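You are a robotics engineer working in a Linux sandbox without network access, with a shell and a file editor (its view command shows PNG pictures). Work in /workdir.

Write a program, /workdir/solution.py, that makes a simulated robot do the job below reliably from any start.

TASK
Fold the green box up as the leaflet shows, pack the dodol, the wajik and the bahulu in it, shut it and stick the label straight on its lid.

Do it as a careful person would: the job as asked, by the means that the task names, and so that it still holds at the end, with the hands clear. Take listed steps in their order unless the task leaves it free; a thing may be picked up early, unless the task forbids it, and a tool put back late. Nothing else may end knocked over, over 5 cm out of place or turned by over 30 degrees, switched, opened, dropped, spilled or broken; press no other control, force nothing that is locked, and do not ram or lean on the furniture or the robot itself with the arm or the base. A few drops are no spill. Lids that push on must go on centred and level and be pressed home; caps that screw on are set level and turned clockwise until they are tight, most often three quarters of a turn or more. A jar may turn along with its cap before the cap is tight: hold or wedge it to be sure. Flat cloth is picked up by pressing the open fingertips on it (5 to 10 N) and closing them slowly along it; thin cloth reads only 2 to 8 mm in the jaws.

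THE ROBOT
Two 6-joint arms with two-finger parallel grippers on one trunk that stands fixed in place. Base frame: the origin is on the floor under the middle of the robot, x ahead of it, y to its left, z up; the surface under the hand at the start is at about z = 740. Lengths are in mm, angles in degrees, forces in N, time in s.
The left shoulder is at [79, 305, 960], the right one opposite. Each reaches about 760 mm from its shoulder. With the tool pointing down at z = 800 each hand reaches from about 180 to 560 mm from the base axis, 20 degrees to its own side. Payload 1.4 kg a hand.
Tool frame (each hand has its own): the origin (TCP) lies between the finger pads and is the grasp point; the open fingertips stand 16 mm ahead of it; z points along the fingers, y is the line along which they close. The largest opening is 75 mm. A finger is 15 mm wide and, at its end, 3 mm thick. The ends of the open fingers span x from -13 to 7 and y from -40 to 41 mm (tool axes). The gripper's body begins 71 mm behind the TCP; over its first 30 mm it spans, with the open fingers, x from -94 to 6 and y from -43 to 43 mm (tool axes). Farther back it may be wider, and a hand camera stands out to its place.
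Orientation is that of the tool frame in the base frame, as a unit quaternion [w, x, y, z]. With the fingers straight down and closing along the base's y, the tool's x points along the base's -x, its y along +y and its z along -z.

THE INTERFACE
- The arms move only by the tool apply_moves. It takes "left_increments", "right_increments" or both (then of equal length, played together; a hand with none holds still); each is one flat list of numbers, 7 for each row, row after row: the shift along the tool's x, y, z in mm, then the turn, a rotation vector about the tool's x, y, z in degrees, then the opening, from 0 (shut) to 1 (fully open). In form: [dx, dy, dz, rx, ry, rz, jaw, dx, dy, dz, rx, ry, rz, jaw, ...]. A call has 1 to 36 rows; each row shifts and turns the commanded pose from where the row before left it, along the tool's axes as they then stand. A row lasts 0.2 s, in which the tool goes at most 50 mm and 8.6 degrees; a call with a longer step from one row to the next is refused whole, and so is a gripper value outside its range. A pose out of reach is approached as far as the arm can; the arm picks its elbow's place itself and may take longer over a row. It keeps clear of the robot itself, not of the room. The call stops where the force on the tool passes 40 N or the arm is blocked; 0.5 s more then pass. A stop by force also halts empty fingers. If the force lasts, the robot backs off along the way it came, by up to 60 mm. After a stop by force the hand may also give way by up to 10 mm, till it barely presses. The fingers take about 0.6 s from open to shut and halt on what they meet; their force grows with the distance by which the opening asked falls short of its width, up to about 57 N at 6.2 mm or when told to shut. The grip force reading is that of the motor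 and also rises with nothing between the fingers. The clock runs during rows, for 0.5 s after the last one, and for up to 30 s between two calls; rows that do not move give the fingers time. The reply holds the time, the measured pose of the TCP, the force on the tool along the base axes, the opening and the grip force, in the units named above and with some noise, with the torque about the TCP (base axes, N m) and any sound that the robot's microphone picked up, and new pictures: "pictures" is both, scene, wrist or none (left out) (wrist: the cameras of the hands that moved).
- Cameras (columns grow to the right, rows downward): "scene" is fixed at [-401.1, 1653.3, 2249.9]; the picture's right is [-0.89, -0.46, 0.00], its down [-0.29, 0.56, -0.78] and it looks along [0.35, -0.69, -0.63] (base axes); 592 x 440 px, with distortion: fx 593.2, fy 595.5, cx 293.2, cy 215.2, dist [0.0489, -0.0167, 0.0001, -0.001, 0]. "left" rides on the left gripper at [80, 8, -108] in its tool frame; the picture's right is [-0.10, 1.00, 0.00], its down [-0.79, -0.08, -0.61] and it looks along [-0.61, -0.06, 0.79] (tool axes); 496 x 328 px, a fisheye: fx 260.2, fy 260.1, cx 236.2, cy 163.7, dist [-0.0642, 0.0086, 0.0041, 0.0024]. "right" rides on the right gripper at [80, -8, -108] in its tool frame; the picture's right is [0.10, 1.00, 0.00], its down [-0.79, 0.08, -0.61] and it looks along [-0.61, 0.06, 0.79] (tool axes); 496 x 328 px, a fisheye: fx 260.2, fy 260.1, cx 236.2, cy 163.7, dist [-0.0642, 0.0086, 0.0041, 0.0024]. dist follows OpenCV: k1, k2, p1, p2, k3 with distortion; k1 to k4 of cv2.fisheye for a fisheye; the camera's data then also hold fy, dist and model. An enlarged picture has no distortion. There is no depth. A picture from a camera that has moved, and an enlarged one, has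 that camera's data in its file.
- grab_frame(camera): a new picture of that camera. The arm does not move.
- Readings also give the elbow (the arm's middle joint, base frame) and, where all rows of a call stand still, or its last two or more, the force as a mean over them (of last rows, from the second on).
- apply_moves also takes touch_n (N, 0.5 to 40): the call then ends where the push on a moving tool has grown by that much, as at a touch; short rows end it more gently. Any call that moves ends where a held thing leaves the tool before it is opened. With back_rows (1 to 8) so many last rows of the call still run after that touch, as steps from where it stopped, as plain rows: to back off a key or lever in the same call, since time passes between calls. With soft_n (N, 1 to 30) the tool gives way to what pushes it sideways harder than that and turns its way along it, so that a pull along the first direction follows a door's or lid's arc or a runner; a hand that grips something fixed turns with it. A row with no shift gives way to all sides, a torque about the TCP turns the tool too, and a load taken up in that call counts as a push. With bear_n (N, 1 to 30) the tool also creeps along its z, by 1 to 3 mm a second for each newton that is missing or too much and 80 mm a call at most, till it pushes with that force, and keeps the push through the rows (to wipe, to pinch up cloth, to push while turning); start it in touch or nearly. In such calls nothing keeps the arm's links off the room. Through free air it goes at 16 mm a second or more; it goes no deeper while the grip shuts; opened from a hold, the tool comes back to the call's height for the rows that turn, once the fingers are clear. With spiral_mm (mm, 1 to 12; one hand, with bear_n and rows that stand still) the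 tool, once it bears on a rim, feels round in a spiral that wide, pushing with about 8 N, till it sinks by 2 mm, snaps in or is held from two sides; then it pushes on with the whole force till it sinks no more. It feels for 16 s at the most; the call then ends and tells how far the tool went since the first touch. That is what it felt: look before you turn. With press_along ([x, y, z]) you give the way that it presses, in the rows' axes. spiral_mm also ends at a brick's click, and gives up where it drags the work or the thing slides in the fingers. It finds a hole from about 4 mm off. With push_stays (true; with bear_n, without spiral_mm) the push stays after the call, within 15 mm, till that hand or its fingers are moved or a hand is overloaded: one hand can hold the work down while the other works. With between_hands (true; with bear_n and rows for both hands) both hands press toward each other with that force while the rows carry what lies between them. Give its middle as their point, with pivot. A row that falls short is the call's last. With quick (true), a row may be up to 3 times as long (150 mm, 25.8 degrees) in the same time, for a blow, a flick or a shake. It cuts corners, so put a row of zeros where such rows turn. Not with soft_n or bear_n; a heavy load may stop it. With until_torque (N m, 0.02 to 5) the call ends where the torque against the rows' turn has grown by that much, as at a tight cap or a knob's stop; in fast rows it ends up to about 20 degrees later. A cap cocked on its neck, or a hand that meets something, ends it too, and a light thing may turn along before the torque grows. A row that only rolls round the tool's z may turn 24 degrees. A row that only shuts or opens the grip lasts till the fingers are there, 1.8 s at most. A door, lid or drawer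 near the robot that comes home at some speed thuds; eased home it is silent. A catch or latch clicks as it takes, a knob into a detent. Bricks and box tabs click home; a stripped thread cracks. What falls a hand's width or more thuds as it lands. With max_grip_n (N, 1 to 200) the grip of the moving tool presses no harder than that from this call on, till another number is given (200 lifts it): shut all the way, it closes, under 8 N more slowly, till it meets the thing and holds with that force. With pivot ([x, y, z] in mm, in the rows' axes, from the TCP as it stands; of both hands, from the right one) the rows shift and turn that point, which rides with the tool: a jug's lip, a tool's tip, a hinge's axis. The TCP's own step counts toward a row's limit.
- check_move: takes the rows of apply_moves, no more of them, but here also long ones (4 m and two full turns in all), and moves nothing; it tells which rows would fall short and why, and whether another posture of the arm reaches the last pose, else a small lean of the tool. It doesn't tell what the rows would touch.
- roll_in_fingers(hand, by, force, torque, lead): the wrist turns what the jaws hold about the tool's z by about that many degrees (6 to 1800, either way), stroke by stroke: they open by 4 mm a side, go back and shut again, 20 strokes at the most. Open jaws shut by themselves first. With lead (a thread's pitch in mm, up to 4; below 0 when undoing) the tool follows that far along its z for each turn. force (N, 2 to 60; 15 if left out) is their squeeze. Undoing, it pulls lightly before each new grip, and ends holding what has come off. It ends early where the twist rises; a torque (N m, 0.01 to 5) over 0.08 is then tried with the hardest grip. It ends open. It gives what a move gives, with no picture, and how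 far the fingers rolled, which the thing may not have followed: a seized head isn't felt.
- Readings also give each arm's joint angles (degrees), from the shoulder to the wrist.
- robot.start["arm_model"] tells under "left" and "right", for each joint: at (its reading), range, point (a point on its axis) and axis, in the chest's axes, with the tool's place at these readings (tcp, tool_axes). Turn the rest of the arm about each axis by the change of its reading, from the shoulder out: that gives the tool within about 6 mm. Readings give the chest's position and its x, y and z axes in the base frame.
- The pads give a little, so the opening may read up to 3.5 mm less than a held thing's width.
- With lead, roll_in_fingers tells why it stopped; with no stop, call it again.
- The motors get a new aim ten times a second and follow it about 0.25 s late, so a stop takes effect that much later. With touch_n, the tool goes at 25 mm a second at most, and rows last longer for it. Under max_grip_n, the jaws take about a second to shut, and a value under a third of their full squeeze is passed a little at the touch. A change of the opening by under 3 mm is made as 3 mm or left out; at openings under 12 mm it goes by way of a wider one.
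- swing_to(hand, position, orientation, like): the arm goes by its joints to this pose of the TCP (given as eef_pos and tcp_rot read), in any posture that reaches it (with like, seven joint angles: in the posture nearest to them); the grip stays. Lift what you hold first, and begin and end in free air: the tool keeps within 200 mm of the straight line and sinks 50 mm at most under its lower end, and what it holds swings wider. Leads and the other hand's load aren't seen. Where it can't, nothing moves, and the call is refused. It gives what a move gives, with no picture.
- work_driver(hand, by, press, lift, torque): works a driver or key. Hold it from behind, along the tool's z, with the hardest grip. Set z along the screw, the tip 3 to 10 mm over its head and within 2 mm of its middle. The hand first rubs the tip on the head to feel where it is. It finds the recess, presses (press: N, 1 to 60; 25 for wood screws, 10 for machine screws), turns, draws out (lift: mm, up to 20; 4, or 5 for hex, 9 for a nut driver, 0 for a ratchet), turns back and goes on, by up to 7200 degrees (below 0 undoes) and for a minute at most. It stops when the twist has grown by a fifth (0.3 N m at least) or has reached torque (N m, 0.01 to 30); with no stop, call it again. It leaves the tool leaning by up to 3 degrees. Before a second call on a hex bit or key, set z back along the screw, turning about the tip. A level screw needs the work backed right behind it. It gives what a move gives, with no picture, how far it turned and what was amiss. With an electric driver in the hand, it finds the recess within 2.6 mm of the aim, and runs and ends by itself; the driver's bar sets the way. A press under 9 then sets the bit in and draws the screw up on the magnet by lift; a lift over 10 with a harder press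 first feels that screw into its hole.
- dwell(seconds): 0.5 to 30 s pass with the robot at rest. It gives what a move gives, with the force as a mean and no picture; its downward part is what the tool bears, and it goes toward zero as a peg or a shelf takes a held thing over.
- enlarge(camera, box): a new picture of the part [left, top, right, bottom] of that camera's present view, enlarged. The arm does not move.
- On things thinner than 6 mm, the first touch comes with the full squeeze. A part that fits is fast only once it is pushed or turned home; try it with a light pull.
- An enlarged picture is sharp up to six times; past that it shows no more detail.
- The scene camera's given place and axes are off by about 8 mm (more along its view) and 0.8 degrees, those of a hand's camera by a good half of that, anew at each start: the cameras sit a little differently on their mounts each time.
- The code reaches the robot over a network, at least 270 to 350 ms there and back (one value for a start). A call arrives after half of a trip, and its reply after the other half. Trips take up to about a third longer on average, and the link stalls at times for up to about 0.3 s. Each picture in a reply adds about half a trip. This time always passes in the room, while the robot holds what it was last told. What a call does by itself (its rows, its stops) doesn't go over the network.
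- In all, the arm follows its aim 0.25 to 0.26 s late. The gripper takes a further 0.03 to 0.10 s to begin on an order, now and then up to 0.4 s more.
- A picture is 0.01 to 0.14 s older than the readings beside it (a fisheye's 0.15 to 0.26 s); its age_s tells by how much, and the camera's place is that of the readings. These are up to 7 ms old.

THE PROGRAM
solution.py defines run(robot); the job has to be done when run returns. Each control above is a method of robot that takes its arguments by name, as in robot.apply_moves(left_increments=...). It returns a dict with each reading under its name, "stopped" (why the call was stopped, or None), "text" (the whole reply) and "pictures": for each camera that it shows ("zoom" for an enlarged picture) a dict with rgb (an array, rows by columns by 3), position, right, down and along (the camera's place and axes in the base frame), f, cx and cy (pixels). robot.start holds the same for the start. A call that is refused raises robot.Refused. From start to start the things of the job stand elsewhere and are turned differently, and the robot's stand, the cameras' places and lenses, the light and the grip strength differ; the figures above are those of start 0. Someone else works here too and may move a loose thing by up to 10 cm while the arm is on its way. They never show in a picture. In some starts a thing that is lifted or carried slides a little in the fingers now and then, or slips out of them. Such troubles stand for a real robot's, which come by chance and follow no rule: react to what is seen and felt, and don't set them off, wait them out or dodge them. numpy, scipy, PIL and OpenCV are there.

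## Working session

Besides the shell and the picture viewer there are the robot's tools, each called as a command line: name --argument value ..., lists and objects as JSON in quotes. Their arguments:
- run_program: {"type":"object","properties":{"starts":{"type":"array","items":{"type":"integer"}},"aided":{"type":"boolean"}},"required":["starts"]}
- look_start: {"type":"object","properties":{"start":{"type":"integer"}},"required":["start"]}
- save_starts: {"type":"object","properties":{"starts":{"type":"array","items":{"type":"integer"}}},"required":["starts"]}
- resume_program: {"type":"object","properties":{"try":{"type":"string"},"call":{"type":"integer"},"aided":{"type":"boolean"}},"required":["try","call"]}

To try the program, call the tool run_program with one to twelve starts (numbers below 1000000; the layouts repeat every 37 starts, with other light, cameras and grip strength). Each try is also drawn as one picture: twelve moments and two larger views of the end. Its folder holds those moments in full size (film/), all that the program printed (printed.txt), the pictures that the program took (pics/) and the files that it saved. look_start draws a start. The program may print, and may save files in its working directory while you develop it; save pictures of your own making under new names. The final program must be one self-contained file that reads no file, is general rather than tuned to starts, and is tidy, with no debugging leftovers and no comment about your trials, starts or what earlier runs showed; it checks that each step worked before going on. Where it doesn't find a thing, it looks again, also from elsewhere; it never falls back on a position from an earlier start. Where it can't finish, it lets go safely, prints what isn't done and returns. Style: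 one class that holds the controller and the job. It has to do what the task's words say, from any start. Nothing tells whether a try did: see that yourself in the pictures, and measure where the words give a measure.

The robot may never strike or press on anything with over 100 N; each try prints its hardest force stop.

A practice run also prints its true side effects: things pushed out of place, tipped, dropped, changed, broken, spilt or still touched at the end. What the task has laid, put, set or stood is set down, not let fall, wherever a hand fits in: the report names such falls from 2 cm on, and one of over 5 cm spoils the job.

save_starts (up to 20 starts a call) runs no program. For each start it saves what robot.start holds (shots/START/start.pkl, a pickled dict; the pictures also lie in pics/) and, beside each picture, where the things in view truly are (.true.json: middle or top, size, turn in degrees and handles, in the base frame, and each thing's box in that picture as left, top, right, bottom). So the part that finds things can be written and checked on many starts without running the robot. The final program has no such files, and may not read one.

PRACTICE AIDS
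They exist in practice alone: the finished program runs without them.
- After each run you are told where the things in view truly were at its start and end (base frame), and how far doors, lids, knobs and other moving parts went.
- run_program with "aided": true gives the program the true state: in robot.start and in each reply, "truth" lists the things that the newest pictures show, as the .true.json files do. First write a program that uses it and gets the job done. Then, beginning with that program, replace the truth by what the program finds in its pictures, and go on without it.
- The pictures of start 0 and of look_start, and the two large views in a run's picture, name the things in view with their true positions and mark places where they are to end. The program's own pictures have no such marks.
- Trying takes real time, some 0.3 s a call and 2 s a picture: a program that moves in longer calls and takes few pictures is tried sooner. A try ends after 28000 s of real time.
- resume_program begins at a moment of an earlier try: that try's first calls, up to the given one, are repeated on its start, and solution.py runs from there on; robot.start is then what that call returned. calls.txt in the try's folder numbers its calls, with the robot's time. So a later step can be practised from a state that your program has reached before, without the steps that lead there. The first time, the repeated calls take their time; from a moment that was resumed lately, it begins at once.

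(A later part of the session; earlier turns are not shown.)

```bash
cd /workdir; ls; cat ex/x2.py; wc -l src/*.py solution.py; ls runs | tail -5
```

```text
an1.py
an10.py
an11.py
an12.py
an2.py
an20.py
an21.py
an22.py
an23.py
an3.py
an4.py
an5.py
an6.py
an7.py
an8.py
an9.py
an9.txt
blk.py
cal9.pkl
ck.sh
ckl.py
cl.sh
diag.py
dr.sh
dry.py
e1.py
e10.py
e11.py
e2.py
e3.py
e4.py
e5.py
e6.py
e7.py
e8.py
e9.py
ed.py
ex
feas.py
lay.py
lib0.py
lib1.py
m1.py
m2.py
m3.py
m4.py
m5.py
m6.py
m6b.py
m7.py
m8.py
many.sh
maps.py
maps2.py
mk.sh
mont.py
pics
pst.py
runs
sh.sh
shots
sim
sm.sh
smoke.py
solution.py
src
src_027
src_old026
src_pre_e2
st.sh
start0
stat.py
t1.py
t2.py
t3.py
t4.py
t5.py
t6.py
t7.py
t8.py
v
vis0.py
vw.py
import glob
def _begin(s, job):
    c = vars(s).setdefault('count', {}); key = job.step.title
    if key.split()[0] in ('roll', 'raise', 'shut', 'lift', 'bend', 'push'): c[key] = c.get(key, 0) + (1 if key[:4] in 'roll shut' else .4)
    g = job.step.goals[job.index, 0]
    say(f"=== {job.step.title} by {job.hand} t={s.reply['t']} cost {job.cost:.0f} along {g[:3, 2] * 10} box {s.box_places[-1]}", 'to %s' % np.r_[job.way[-1, :2, 3], heading(job.way[-1])] if hasattr(job, 'way') else ''); Packer.begin(s, job)
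def _play(s, job, phase, **o):
    Packer.play(s, job, phase, **o); phase = phase if isinstance(phase, str) else 'f%.0f' % phase[0]['force'][2]; s.state(phase, job.hand, *([job.holder.hand] if job.holding else []))
    if re.search(SNAP, job.step.title + ':' + phase): zoom(s, s.where(job.hand)[:3, 3], job.step.title + ':' + phase)
def zoom(s, point, tag='', half=46):
    if SIM(s): return
    c = s.robot.start['pictures']['scene']; u, v = np.clip(project(c, carry(inv(camera_pose(c)), point)), 50, (540, 390))
    r = s.robot.enlarge(camera='scene', box=[int(u - half), int(v - half * .75), int(u + half), int(v + half * .75)])
    im = cv2.resize(r['pictures']['zoom']['rgb'][..., ::-1], (400, 300), interpolation=cv2.INTER_AREA); cv2.putText(im, f'{s.robot.n} {tag}', (4, 14), 0, .45, (0, 255, 255), 1); cv2.imwrite(f'z{s.robot.n:04d}.png', im)
Dev.begin, Dev.play = _begin, _play
SNAP = '^(roll|raise|bend|peel|lay|shut).*:(over|down|squeeze|leave|on|off|home|press|away)'
def _recover(s, e): say('SNAG', e); Packer.recover(s, e)
Dev.recover = _recover
def print(*a): pass
def SIM(p): return 'err' in vars(p.robot.r)
def _fit_mount(p, view):
    if not SIM(p): return Packer.fit_mount(p, view)
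    h = view.hand; a = p.arms[h]
    a.mean[12:18] = a.learnt[12:18] = p.robot.r.err[h][12:18] + p.random.normal(0, 1, 6) * np.repeat((.08, .5), 3); a.weight[12:18, 12:18] = np.diag(np.repeat((.1, .6), 3) ** -2.)
Dev.fit_mount = _fit_mount
def true_pose_of(p, name, z=TABLE):
    t = p.robot.truth[name]; return vars(p).get('offset', np.eye(4)) @ planar(*t['centre'][:2], t['yaw'], z)
def report_things(p):
    for name, (far, place) in [*p.things.items(), *((k, (0, p.box @ v)) for k, v in p.packed.items())]:
        key = {'feeder': 'label feeder'}.get(name, name)
        if key in p.robot.truth:
            d = inv(true_pose_of(p, key)) @ place; say(f'   thing {name} far {far:.0f} at {place[:2, 3]} {heading(place):.0f} off {d[:2, 3]} {wrap(2 * heading(d)) / 2:.1f}')
def start_up(p):
    p.get_bearings(); t = p.robot.truth['green box']; p.offset = p.box @ inv(planar(*t['centre'][:2], t['yaw']))
    say('edge', p.table_edge, 'offset', p.offset[:2, 3], heading(p.offset), 't', p.reply['t']); report_things(p)
def checkpoint(p, k):
    if SIM(p):
        v, p.views = p.views, []; log = p.robot.r.__dict__.pop('log', None)
        pickle.dump((p.__dict__ | dict(robot=None), p.robot.r, p.robot.n), open(f'ck{k}.pkl', 'wb')); p.views = v; p.robot.r.log = log
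    else: pickle.dump((p.__dict__ | dict(robot=None, views=[]), p.robot.start, p.robot.truth, p.robot.n), open(f'ck{k}_call{p.robot.n}.pkl', 'wb')); p.dump()
def true_place(s):
    M = true_pose_of(s, 'green box'); return np.r_[M[:2, 3], heading(M)]
def TN(n): return 'green box ' + {'front': 'front wall', 'back': 'back wall', 'tuck': 'tuck flap'}.get(n, n.replace('inner', 'inner wall').replace('outer', 'outer wall').replace('top', 'wall top').replace('wing', 'lid wing'))
def _inspect(s, h, after, *more):
    s.robot.lately = set(); ok = Packer.inspect(s, h, after, *more); off = wrap(s.box_places[-1] - true_place(s))
    fresh = [n for n in list(s.panels)[1:] if TN(n) in s.robot.lately]
    bad = {n: (round(s.angles[n]), round(s.now(n))) for n in fresh if 'top' not in n and abs(s.flap_angle(n) - s.now(n) - (s.now(n.replace('inner', 'top')) if 'inner' in n else 0)) > 9 + 5 * ('wing' in n or 'ear' in n)}
    if norm(off * (1, 1, 3)) > 12 and 'green box' in s.robot.lately: bad['place'] = off
    if bad or not ok: say('   INSPECT', ok, bad)
    if bad and CHEAT:
        s.angles.update({n: s.now(n) for n in fresh}); s.unsure = dict.fromkeys(s.unsure, 2.)
        if 'place' in bad: s.box_places.append(true_place(s)); s.adjust(); s.touched = True; s.look(h)
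    return ok
CHEAT = False
def _anchor(s, h):
    a = s.read_pose(h); t = s.reply['t']; Packer.anchor(s, h); say('   ANCHOR', h, s.arms[h].adrift, six(inv(a) @ s.read_pose(h)), s.reply['t'] - t)
Dev.anchor = _anchor
Dev.inspect = _inspect
def _persist(s, lack, one_try, tries):
    def f():
        s.k = vars(s).get('k', 0) + 1; checkpoint(s, s.k); say(f'steps {s.k} {lack}')
        if s.reply['t'] > LIMIT or s.k > STEPS or max([0, *vars(s).get('count', {}).values()]) > REPEAT: raise Over
        try: return one_try()
        except (Snag, Over): raise
        except Exception: say(traceback.format_exc()); s.errors = vars(s).get('errors', 0) + 1; raise Snag('error') if s.errors < 3 else Over
    Packer.persist(s, lack, f, tries)
Dev.persist = _persist
def stages(p):
    p.persist('fold', p.fold_tray, 75); say('TRAY DONE')
    for name in SWEETS: p.persist(name, lambda: p.pack(name), 12); report_things(p)
    try: p.persist('shut', p.shut_lid, 9)
    except (Snag, Over) as e:
        say('SHUT FAILED', repr(e)); p.count = {}
        if p.angles['lid'] < 70: raise
    p.persist('label', p.stick_label, 3); p.inspect('left', {'lid': 90}); say('ALL DONE')
def experiment(p, first=0):
    if not first: start_up(p); checkpoint(p, 0)
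    try: stages(p)
    except (Over, Snag) as e: say('END', repr(e))
    p.state('end')
LIMIT, STEPS, REPEAT = 2150, 130, 3.3
TUCK_PEAK = 150 if START in (1, 6, 11, 16, 20) else 112
def split(s, job, phase, **o):
    ways = job.step.phases[phase]
    for k, w in enumerate(ways): job.step.phases[f'{phase}{k}'] = [w]; s.play(job, f'{phase}{k}', **o)
   157 src/00_head.py
   121 src/01_const.py
   254 src/10_arm.py
   168 src/15_room.py
   448 src/20_vision.py
   171 src/25_things.py
   289 src/30_plan.py
   472 src/40_fold.py
   420 src/50_pack.py
    61 src/60_work.py
     4 src/99_run.py
  2722 solution.py
  5287 total
035_start13
036_start13
037_start13
038_start13
039_start13
```

```bash
cd /workdir; cat src/50_pack.py
```

```text
    # ---------------------------------------------------------------- packing

    @staticmethod
    def sweet_grips():
        """The poses of a hand on a sweet, and their costs."""
        lean, offset = choices(GRIP_LEANS, GRIP_OFFSETS)
        return placed(spin(Z, 90) @ spin(Y, 180 + lean), np.c_[0 * lean, offset, 3 + 0 * lean],
                      np.c_[-6.3 * np.sign(lean), 0 * lean, 0 * lean]), abs(lean) / 4 + abs(offset) / 3

    def sweet_step(self, title, name, places, costs, jaws, grips=None):
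        """A hand comes down to a sweet at one of some places (box frame), changes its opening and goes up again."""
        poses, grip_costs = self.sweet_grips()
        k, grip = choices(range(len(places)), range(len(poses)) if grips is None else grips)
        goals = places[k] @ poses[grip]
        lifts = ((0, -36, 92), (0, -4, 72), (0, -2, 24)) if title == "put" else ((0, 0, 55), (0, 0, 24))
        ways = [to(shift(lift) @ goals, step=20) for lift in lifts]
        step = self.step(f"{title} the {name}", self.put, costs[k] + grip_costs[grip], (name, *self.packed),
                         above=[dict(ways[0], jaw=jaws[0])], near=ways[1:], down=[to(goals, step=8)],
                         jaw=[to(jaw=jaws[1], rows=2)], up=[dict(way) for way in ways[::-1]])
        step.grips, step.name, step.places, step.down = grip, name, places[k], goals
        return step

    def takes(self, name, grips=None, askew=False):
        """The jobs that take a sweet off the table, the best first. Askew, the fingers turn it as they close."""
        yaw, roll = choices((0, 16, -16, 32, -32), (0, 9, -9)) if askew else np.zeros((2, 1))
        turns = pose(spin(Z, yaw) @ spin(Y, roll), np.outer(abs(roll) / 2.6, Z))
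        places = inv(self.box) @ self.things[name][1] @ np.vstack([turns, pose(spin(Z, 180)) @ turns])
        step = self.sweet_step("take", name, places, np.tile(abs(yaw) / 2 + abs(roll), 2), (OPEN if askew else 68, SWEET[0]), grips)
        return sorted((job for h in HANDS for job in self.variants(step, h, self.box, 0, 60)), key=lambda job: job.cost)

    def take(self, job):
        """Takes a sweet with a light grip, after a last look at it from above."""
        h, name = job.hand, job.step.name
        planned = self.things[name][1]
        self.approach(job)
        view = self.shoot(h)
        seen = view.found.get(name)
        if seen is None and self.sweet_at(view, name, carry(planned, np.outer((-34, -27, 27, 34), Y) + SWEET * Z)).sum() > 1:
            seen = planned
        if seen is None or norm(seen[:3, 3] - planned[:3, 3]) > 20:
            raise Snag(f"the {name} is not where it was")
        turn = wrap(2 * (heading(seen) - heading(planned))) / 2
        job.place = planar(*seen[:2, 3], heading(planned) + turn) @ inv(planned) @ self.box
        for phase in ("near", "down"):
            self.play(job, phase)
            self.settle(h)
        self.arms[h].load = 40
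        self.play(job, "jaw", max_grip_n=SWEET_GRIP)
        self.await_jaws(h)
        self.note(name, None)
        self.check_grip(h, name)
        self.play(job, "up")
        self.check_grip(h, name)

    def nudge_step(self, name, side, end):
        """Shut fingers push a sweet's long side, in the middle or at one end, to where it is easier to take."""
        place, shoulder = self.things[name][1], self.arms["left"].points[0]
        shares = np.array([0, 0.25, 0.5, 0.75, 1])
        moves = swing(-17 * end * Y, Z, 60 * side * end * shares) if end else shift(np.outer(shares, -70 * side * X))
        start, after = (carry(inv(place @ move), shoulder)[:2] for move in moves[[0, -1]])
        turns, tilts = uprights((20, 36, 50, 58))
        turns = spin(Z, np.degrees(np.arctan2(start[1], start[0]))) @ turns
        balls, radii = carry(pose(turns, 8 * Z), self.fingers[:, :3]), self.fingers[:, 3]
        out = SWEET[0] / 2 + np.where(balls[..., 2] - radii < SWEET[2], radii - side * balls[..., 0], 0).max(1).clip(max=13)
        goals = inv(self.box) @ place @ pose(turns, carry(moves, np.c_[side * out, 29 * end + 0 * out, 8 + 0 * out]))
        clear = shift((inv(self.box) @ place)[:3, 0] * side * 7) @ goals[0]
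        costs = tilts / 12 + out / 8 + max(norm(after) - 560, 260 - norm(after), 0) / 2 + abs(unit(after)[0]) * (8 if norm(after) < 625 else -12)
        step = self.step("push the " + name, self.nudge, costs, (name,), above=[to(shift(0, 0, 40) @ clear, jaw=0)], near=[to(clear, step=12)],
                         push=[to(goal, step=9) for goal in goals], leave=[to(shift(0, 0, 50) @ goals[-1])])
        step.name, step.aim = name, place @ moves[-1]
        return step if norm(after) < max(norm(start), 610) else None

    def free_sweet(self, name):
        """Pushes a sweet that can't be taken as it lies, or moves the box away from it."""
        steps = [self.nudge_step(name, side, end) for side in (1, -1) for end in (1, 0, -1)]
        jobs = [self.arrange(step, self.box) for step in steps if step]
        if any(jobs):
            return self.nudge(min(filter(None, jobs), key=lambda job: job.step.costs[job.hand][job.index]))
        self.obstacles[name] = block(self.things[name][1], np.array([170, 170, 200]))
        self.advance([(0, self.spread_step(0))], move=True)

    def nudge(self, job):
        self.approach(job)
        self.play(job, "near", max_grip_n=200)
        self.settle(job.hand)
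        self.play(job, "push")
        self.note(job.step.name, job.step.aim)
        self.play(job, "leave")

    def check_grip(self, h, name):
        if not SWEET[0] - 8 < self.width(h) < SWEET[0] + 5:
            self.arms[h].load = 0
            raise Snag(f"the {name} is not in the fingers")

    def sweet_at(self, view, name, points):
        """Whether a view shows a sweet's wrapper at each of some points."""
        return sample(np.float32(self.wrappers(view)[name]), project(view.camera, carry(inv(self.eye(view)), points)), 0) > 0.5

    def slipped(self, job, view):
        """How far the sweet has slid along itself in the fingers, from where its nearer end is seen."""
        h, step = job.hand, job.step
        sweet = self.where(h) @ inv(step.down[job.index]) @ step.places[job.index]
        way = np.sign(carry(inv(sweet), self.eye(view)[:3, 3])[1])
        offs = np.arange(-18.0, 19)
        height = SWEET[2] * (abs(carry(inv(sweet), self.eye(view)[:3, 3])[1]) < SWEET[1] / 2)
        seen = self.sweet_at(view, step.name, carry(sweet, np.outer(way * (SWEET[1] / 2 + offs), Y) + height * Z))
        return sweet[:3, 1] * way * (offs[seen].max() + 0.5 if seen.any() else 0)

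    def put(self, job):
        """Sets down the sweet that a hand carries."""
        h, a = job.hand, self.arms[job.hand]
        self.begin(job)
        self.check_grip(h, job.step.name)
        job.place = shift(-self.slipped(job, self.shoot(h)) * (1, 1, 0)) @ job.place
        self.play(job, "near")
        self.settle(h)
        self.check_grip(h, job.step.name)
        self.play(job, "down")
        self.move({h: to(force=-1.5 * Z, rows=2)})
        self.note(job.step.name, job.place @ job.step.places[job.index] @ shift(0, 0, -job.step.places[job.index, 2, 3]))
        a.load = 0
        self.play(job, "jaw")
        self.play(job, "up")

    def put_step(self, name, places, costs, takes=None):
        """The step that sets a sweet down at one of some places: with any grip, or with those by which it can be taken."""
        grips = takes and sorted({job.step.grips[job.index] for job in takes})
        step = self.sweet_step("put", name, np.vstack([places, places @ pose(spin(Z, 180))]), np.tile(costs, 2), (SWEET[0], SWEET[0] + 7), grips)
        for h in HANDS if takes else ():
            step.gaps[h][~np.isin(step.grips, [job.step.grips[job.index] for job in takes if job.hand == h])] = -1
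        return step

    def free_spots(self, grips):
        """Poses (box frame) on the free table at which the left hand can take a sweet with one of some grips, and their costs."""
        x, y, yaw = choices(np.arange(self.table_edge + 80, 540, 40), range(100, 520, 40), range(0, 360, 24))
        places = planar(x, y, yaw)
        blocks = [*self.obstacles.values(), *self.box_slabs().values(), block(self.box, np.array([200, 110, 3]))]
        room = np.min([box_distance(carry(inv(frame), places[:, :3, 3] + 30 * Z), low - 200 * Z, high) for frame, low, high in blocks], 0)
        q, spare = self.motor_angles("left", places[:, None] @ self.sweet_grips()[0][grips])
        k = np.flatnonzero((room > 55) & (spare.max(1) > 8))
        k = k[self.room(self.body("left", q[k, spare[k].argmax(1)], OPEN)) > 8]
        costs = self.random.uniform(0, 8, len(k)) - np.minimum(room[k], 130) / 4 - np.minimum(spare[k].max(1), 20) / 2
        best = np.argsort(costs)[:24]
        return inv(self.box) @ places[k[best]], costs[best]

    def shift_sweet(self, take, put, grips):
        """Takes a sweet and sets it down. If that fails with it still held, sets it down on the table."""
        try:
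            self.take(take)
            put.step.run(put)
        except Snag as snag:
            if self.arms[take.hand].load:
                with suppress(Snag):
                    self.check_grip(take.hand, take.step.name)
            self.recover(snag)
            self.inspect(take.hand, {})
            for step in (put.step, self.put_step(take.step.name, *self.free_spots(grips), [take])) * 2:
                step.gaps[take.hand][step.grips != take.step.grips[take.index]], step.gaps[OTHER[take.hand]][:] = -1, -1
                job = self.arms[take.hand].load and self.arrange(step, self.box)
                with suppress(Snag):
                    job and self.put(job)

    def spread_step(self, x):
        """Shut fingers go down between the sweets and open, to make room for one more in the middle."""
        y, flip, lean = choices((4, -4, -12), (1, -1), (0, 14, -14, 24, -24, 32, -32))
        goals = placed(spin(Z, 90 * flip) @ spin(Y, 180 + lean), np.c_[0 * y, y, 8 + 0 * y], np.c_[-6.3 * np.sign(lean), 0 * y, 0 * y])
        return self.step("make room", self.play_all, abs(lean) / 4 + abs(y - 4), tuple(SWEETS), above=[to(shift(x, -24, 80) @ goals, jaw=OPEN)],
                         near=[to(jaw=0, rows=3), to(shift(x, -4, 60) @ goals), to(shift(x, 0, 22) @ goals, step=25)],
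                         down=[to(shift(x, 0, 0) @ goals, step=8)],
                         spread=[to(shift(x * (ROOM - jaw) / ROOM, 0, 0) @ goals, jaw=jaw, rows=2) for jaw in (20, 32, 44, ROOM)],
                         leave=[to(jaw=40, rows=2), to(shift(0, -4, 60) @ goals), to(shift(0, -24, 80) @ goals)])

    def play_all(self, job):
        self.begin(job)
        for phase in list(job.step.phases)[1:]:
            self.play(job, phase, max_grip_n=200)
            if phase == "near":
                self.settle(job.hand)

    def pack(self, name):
        """One try at bringing a sweet into the box, or a step toward it. Tells whether it was there already."""
        if name in self.packed:
            return True
        if self.packed:
            self.view_inside()
        xs = np.arange(-34.0, 35)
        ends = [carry(spot, np.outer((-42, 0, 42), Y))[:, 0] for other, spot in self.packed.items() if other != name]
        room = np.min([abs(xs[:, None] - end).min(1) - SWEET[0] / 2 for end in ends] or [99 - xs], 0)
        x, room = xs[room.argmax()], room.max()
        if 6 < room < 27.5 and self.failures.get("make room", 0) < 3:
            self.advance([(0, self.spread_step(x))])
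            return
        self.seek(name)
        if name in self.packed:
            return
        slot = planar(x, 2, 0, 2 * HALF_CARD + SWEET[2] * (room < 26))[None]
        step = self.put_step(name, slot, np.zeros(1))
        grips = np.unique(step.grips[step.gaps["left"] >= min(step.gaps["left"].max(), 1)])
        takes = self.takes(name, grips)
        step = takes and self.put_step(name, slot, np.zeros(1), takes)
        put = step and self.arrange(step, self.box)
        if takes and not put:
            return self.advance([(0, step)], move=True)
        if not put:
            takes = self.takes(name) or self.takes(name, askew=True)
            put = takes and self.arrange(self.put_step(name, *self.free_spots(grips), takes[:12]), self.box)
        if not put:
            return self.free_sweet(name)
        take = next(job for job in takes if job.hand == put.hand and job.step.grips[job.index] == put.step.grips[put.index])
        self.shift_sweet(take, put, grips)
        self.seek(name)

    # ---------------------------------------------------------------- shutting

    def squeeze_step(self, name, handle, yaw, peak):
        """One finger sweeps a flap of the upright lid round and squeezes it toward the lid, which the other finger backs.

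        The other hand steadies the lid by another of its flaps.
        """
        panel, rest, lid = self.panels[name], self.angles[name], self.folded()["lid"]
        spots, leans = ((0, 24, -24, 48, -48), (0, 14, -14, 28, -28)) if name == "tuck" else ((178 * panel.axis[1],), (40, 30, 48, 55, 20))
        spot, flip, lean = choices(spots, (1, -1), leans)
        x, costs = panel.axis * flip[:, None], abs(lean - leans[0]) / 5 - spot * (panel.axis @ self.panels[handle].way) / 3 * (name == "tuck")
        lean = lean * np.where(x[:, 1] > 0.5, -1, 1)
        turns = spin(panel.axis, -yaw) @ aimed(-panel.way * cos(lean[:, None]) + x * sin(lean[:, None]), x)
        after = self.set_by(rest, peak, FLAP_TIME)

        def at(a, share=1.0, clear=0, back=0, radius=44, **more):
            frame, wide = self.folded({name: a})[name], max(a, 90)
            jaw = radius * max(sin(wide) / cos(yaw), sin(wide + yaw)) + 3 + (peak - wide) / 10
            tip = np.c_[-6.3 * np.sign(lean), np.sign(turns[:, 2, 1]) * (jaw / 2 + 2.7 * max(cos(a), 0)), 0 * flip]
            point = carry(frame, (panel.hinge + radius * panel.way + panel.axis * spot[:, None]) * (1, 1, 0) - clear * Z)
            force = frame[:3, 2] * (1, a < 100, 1) * share * self.moment(name, a if share == 1 else peak) / radius
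            return to(placed(lid[:3, :3] @ turns, point, tip) @ shift(0, 0, -back), jaw=jaw, at=tip, force=force, angles={name: a}, **more)

        angles = [a for a in (15, 30, 45, 60, 75, 90, 105, 120, 134) if rest + 6 < a < peak - 6]
        step = self.step(
            f"bend {name} at {yaw} by {handle}", self.push, costs, (name, "lid"), True,
            above=[at(rest, 0, 15, 65)], over=[at(rest, 0, 15)] + [at(a, rows=1 + (a > 100)) for a in (rest, *angles, peak)],
            leave=[at(after + (peak - after) * t, t, radius=38 - 6 * t, rows=3) for t in (0.72, 0.35, 0)]
            + [at(after - 6, 0, 8, radius=38), at(after - 6, 0, 8, 60)])
        step.holds, step.after, step.disturbs = dict(over=FLAP_TIME), {name: after}, ["lid", handle]
        spots, depth = ((10, -10, 35, -35, 58, -58), 38) if handle == "tuck" else ((160 * self.panels[handle].axis[1],), 20)
        ways, _, costs = self.pinch_ways(handle, spots, (0, 14, -14, 28, -28, 42, -42, 55, -55), self.angles[handle], depth, True)
        step.holders, step.hold = self.step("hold", None, costs, (handle,), above=ways[:1], on=[dict(ways[1], angles={name: 125})]), 1.0
        return step

    def shut_step(self, heel, bent):
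        """The front finger pushes the tuck down till the jaws hold tuck and lid as a wedge. The hand swings the wedge over
        till the tuck's end is behind the front wall and lets the tuck go, and the rear finger pushes the lid home."""
        spot, flip, lean = choices((0, 24, -24, 48, -48), (1, -1), (0, 14, -14, 28, -28))
        x, costs = X * flip[:, None], abs(lean) / 4 + abs(spot) / 8
        upright = aimed(-Z * cos(lean[:, None]) + x * sin(lean[:, None]), x)
        start, rest, corner = self.angles["lid"], self.angles["tuck"], self.panels["tuck"].hinge * Y
        first, caught = np.clip(start, 28, 48), max(rest + 12, 100)

        def at(angles, tilt, point, finger, jaw, force, **more):
            tip = np.c_[-6.3 * np.sign(lean), finger * np.sign(upright[:, 1, 1]) * jaw / 2, 0 * lean]
            return to(placed(spin(X, tilt) @ upright, point + X * spot[:, None], tip), jaw=jaw, at=tip, force=force, angles=angles, **more)

        def on_tuck(lid, tuck, clear=0, up=0, **more):
            angles = {"lid": lid, "tuck": tuck}
            frames = self.folded(angles)
            front, rear, normal = carry(frames["tuck"], corner + 43 * Y), carry(frames["lid"], corner - heel * Y), frames["lid"][:3, 2]
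            tilt = max(np.degrees(np.arctan2(*(rear - front)[:0:-1])), -14)
            jaw = (rear - front) @ normal / (spin(X, tilt) @ Y @ normal) + clear
            push = frames["tuck"][:3, 2] * self.moment("tuck", tuck) / 43 if clear else normal * self.moment("lid", lid) / 90 - Z * 1.2
            return at(angles, tilt, front + up * Z, -1, min(jaw, OPEN), push, **more)

        def on_lid(lid, back, tilt=0, jaw=OPEN, up=0, press=0.8, **more):
            point = carry(self.folded({"lid": lid})["lid"], corner - back * Y)
            return at({"lid": lid, "tuck": 90 + (90 - lid) * 0.7}, tilt, point + up * Z, 1, jaw, -Z * press, **more)

        above = on_tuck(start, rest, OPEN, 55)
        step = self.step(
            "shut the lid", self.shut, costs, ("lid", "tuck"), above=[above], near=[on_tuck(start, rest, OPEN, 12)],
            over=[on_tuck(start + (first - start) * t, rest + (caught - rest) * t ** 1.5, 12 - 9 * t, rows=2) for t in (0, 0.25, 0.5, 0.75, 1)],
            down=[on_tuck(max(lid, first), np.interp(lid, (first, first + 16), (caught, bent)) if lid < 52 else bent, rows=2)
                  for lid in (32, 37, 42, 47, 52, 57, 62, 66)],
            home=[on_lid(67, heel, 13, 56, rows=3), on_lid(69, heel - 4, rows=3), on_lid(80, 34, rows=3), on_lid(90, 26, press=3.5, rows=4), to(rows=2)],
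            press=[on_lid(90, 26, press=LID_PRESS, rows=4)], leave=[on_lid(90, 26, press=0, rows=4), on_lid(90, 26, up=70, press=0)],
            away=[dict(above, angles={"lid": 45})])
        step.after, step.disturbs, tuck = {"lid": 90}, ["tuck"], self.set_by(rest, bent, 6)
        step.mishaps = [{"lid": lid, "tuck": tuck if lid < 60 else 90 + (90 - lid) * 0.7} for lid in (15, 30, 46, 66, 78)]
        return step

    def shut(self, job):
        h = job.hand
        self.begin(job)
        for phase in ("near", "over", "down", "home"):
            self.play(job, phase, max_grip_n=200)
            if phase in ("near", "over"):
                self.settle(h)
        self.clicks = 0
        if self.where(h)[2, 3] < self.arms[h].goal[2, 3] + 7:
            self.angles["tuck"] = 90
            self.play(job, "press")
            self.wait(2 if self.clicks else FLAP_TIME)
        self.play(job, "leave")
        self.play(job, "away")

    def press_step(self, title, points, force):
        """Shut fingertips press straight down on some points, one after the other."""
        turns, tilts = uprights()
        ways = []
        for point in points:
            ways += [to(pose(turns, point + 9 * Z), force=0 * Z, rows=2), to(pose(turns, point), force=-2 * Z),
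                     to(force=-force * Z, rows=2), to(rows=2), to(pose(turns, point + 9 * Z), force=0 * Z, rows=2)]
        return self.step(title, self.play_all, tilts / 3, tuple(self.panels), above=[to(pose(turns, points[0] + 70 * Z), jaw=OPEN)],
                         near=[to(jaw=0, rows=3), to(pose(turns, points[0] + 15 * Z))], press=ways,
                         leave=[to(pose(turns, points[-1] + 70 * Z))])

    def shut_lid(self):
        """One try at shutting the lid, at a place where it can then be labelled. Tells whether it was shut already."""
        a = self.angles
        if a["lid"] > 86:
            return True
        steps = []
        if a["lid"] < 20:
            steps = [(abs(yaw) / 10, self.squeeze_step(side + " wing", "tuck", yaw, 148))
                     for side in HANDS if a[side + " wing"] < 81 for yaw in (0, 18, -18)]
            steps = steps or [(abs(yaw) / 10, self.squeeze_step("tuck", side + " wing", yaw, TUCK_PEAK))
                              for side in HANDS if a["tuck"] < 52 for yaw in (0, 15, -15)]
        if a["lid"] > 64 and not self.failures.get("press the lid home"):
            steps = [(0, self.press_step("press the lid home", [LID - 40 * Y + x * X for x in (0, 55, -55)], 15))]
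            steps[0][1].after = {"lid": 90}
        if not steps:
            bent, lay = 138 + min(a["lid"], 40) / 5, self.lay_step(self.peels())
            steps = [(abs(heel - 48), self.shut_step(heel, bent)) for heel in (48, 52, 44)]
            for _, step in steps:
                step.needs = [lay]
            self.failures.pop("press the lid home", 0)
        self.advance(steps)

    # ---------------------------------------------------------------- labelling

    @staticmethod
    def label_grips(places):
        """Poses of a hand that holds the end of a label at some places; their slopes, and which finger is below."""
        k, slope, flip = choices(range(len(places)), (45, 35, 55, 65), (1, -1))
        turns = aimed(Y * cos(slope[:, None]) - Z * sin(slope[:, None]), X * flip[:, None])
        return places[k], pose(turns, -LABEL_GRIP * Y), slope, flip

    def peel_step(self):
        """A hand pinches the end of the label that stands out from the feeder, and draws the label off."""
        places, grips, slopes, flips = self.label_grips((inv(self.box) @ self.things["label"][1])[None])
        step = self.step("peel the label", self.peel, abs(slopes - 40) / 2, ("label", "feeder"),
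                         above=[to(places @ grips @ shift(0, 0, -60), jaw=44)], near=[to(places @ grips @ shift(0, 0, -25))],
                         on=[to(places @ grips)], pinch=[to(jaw=22, rows=2), to(places @ grips @ shift(0, 0, -1), jaw=0, rows=4)],
                         off=[to(places @ shift(0, -back, up) @ grips, step=6) for back, up in ((6, 8), (18, 30), (30, 85))])
        step.flips = flips
        return step

    def peels(self):
        step = self.peel_step()
        return sorted((job for h in HANDS for job in self.variants(step, h, self.box, 0, 8)), key=lambda job: job.cost)

    def peel(self, job):
        h = job.hand
        self.approach(job)
        for phase in ("near", "on"):
            self.play(job, phase)
            self.settle(h)
        self.play(job, "pinch", max_grip_n=200)
        self.play(job, "off")

    def lay_step(self, peels, middle=LID):
        """The label's free end is set on the lid and the rest lowered after it; the other hand holds it while the fingers leave."""
        places, grips, slopes, flips = self.label_grips(planar(*middle[:2], np.array([0, 180]), middle[2]))
        free = LABEL[1] / 2 + LABEL_GRIP

        def at(angle, up=0, back=0, jaw=0, **more):
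            lifts = np.c_[0 * slopes, LABEL_DRAG + free * (1 - cos(angle)) - back + jaw / 2 * sin(slopes),
                          free * sin(angle) + up + (3 + jaw / 2) * cos(slopes)]
            return to(places @ shift(lifts) @ grips, jaw=jaw, **more)

        step = self.step("lay the label", self.lay, abs(slopes - 45) / 2, tuple(self.panels), True,
                         above=[at(slopes, 40, angles={"lid": 90, "tuck": 90})], near=[at(slopes, 12)],
                         down=[at(slopes * share, step=6) for share in (1, 0.75, 0.5, 0.25, 0)] + [to(force=-2 * Z, rows=2)],
                         leave=[at(0 * slopes, 1, 0, 20, force=0 * Z, rows=3), at(0 * slopes, 3, 34, 20, step=5), at(0 * slopes, 60, 50, 20)])
        step.spots, step.hold = [middle + (x, y, 0) for x in (0, 16, -16) for y in (-32, -22, 22, 32)], 7.0
        step.held_from = -4
        for h in HANDS:
            step.gaps[h][~np.isin(flips, [job.step.flips[job.index] for job in peels if job.hand == h])] = -1
        step.flips = flips
        return step

    def lay(self, job):
        self.begin(job)
        self.play(job, "near")
        self.settle(job.hand)
        self.play(job, "down")
        with suppress(Snag):
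            self.hold(job)
        self.play(job, "leave")
        self.end(job)

    def label_on_lid(self, middle=LID):
        """The label's pose in the box frame, if it is seen lying on the lid."""
        view = self.view_of("right", self.box @ shift(middle), np.r_[LABEL * 1.5, 0], (190, 260))
        if view and self.look("right", view):
            place = self.spot_label(view, carry(self.box, middle), 45, True)
            return None if place is None else inv(self.box) @ place
        return None

    def stick_label(self, middle=LID):
        """One try at taking the label to the lid and rubbing it on. Tells whether it is there."""
        self.seek_label()
        peels = self.peels()
        lay = self.arrange(self.lay_step(peels, middle), self.box)
        if not lay:
            raise Snag("the label can't be brought to the lid")
        self.peel(next(job for job in peels if job.hand == lay.hand and job.step.flips[job.index] == lay.step.flips[lay.index]))
        self.lay(lay)
        place = self.label_on_lid(middle)
        if place is not None:
            spots = carry(place, [(x, y, 0) for x, y in ((0, 0), (-19, 29), (19, 29), (19, 0), (19, -29), (-19, -29), (-19, 0))])
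            self.advance([(0, self.press_step("press the label on", spots, 7))])
        return place is not None
```

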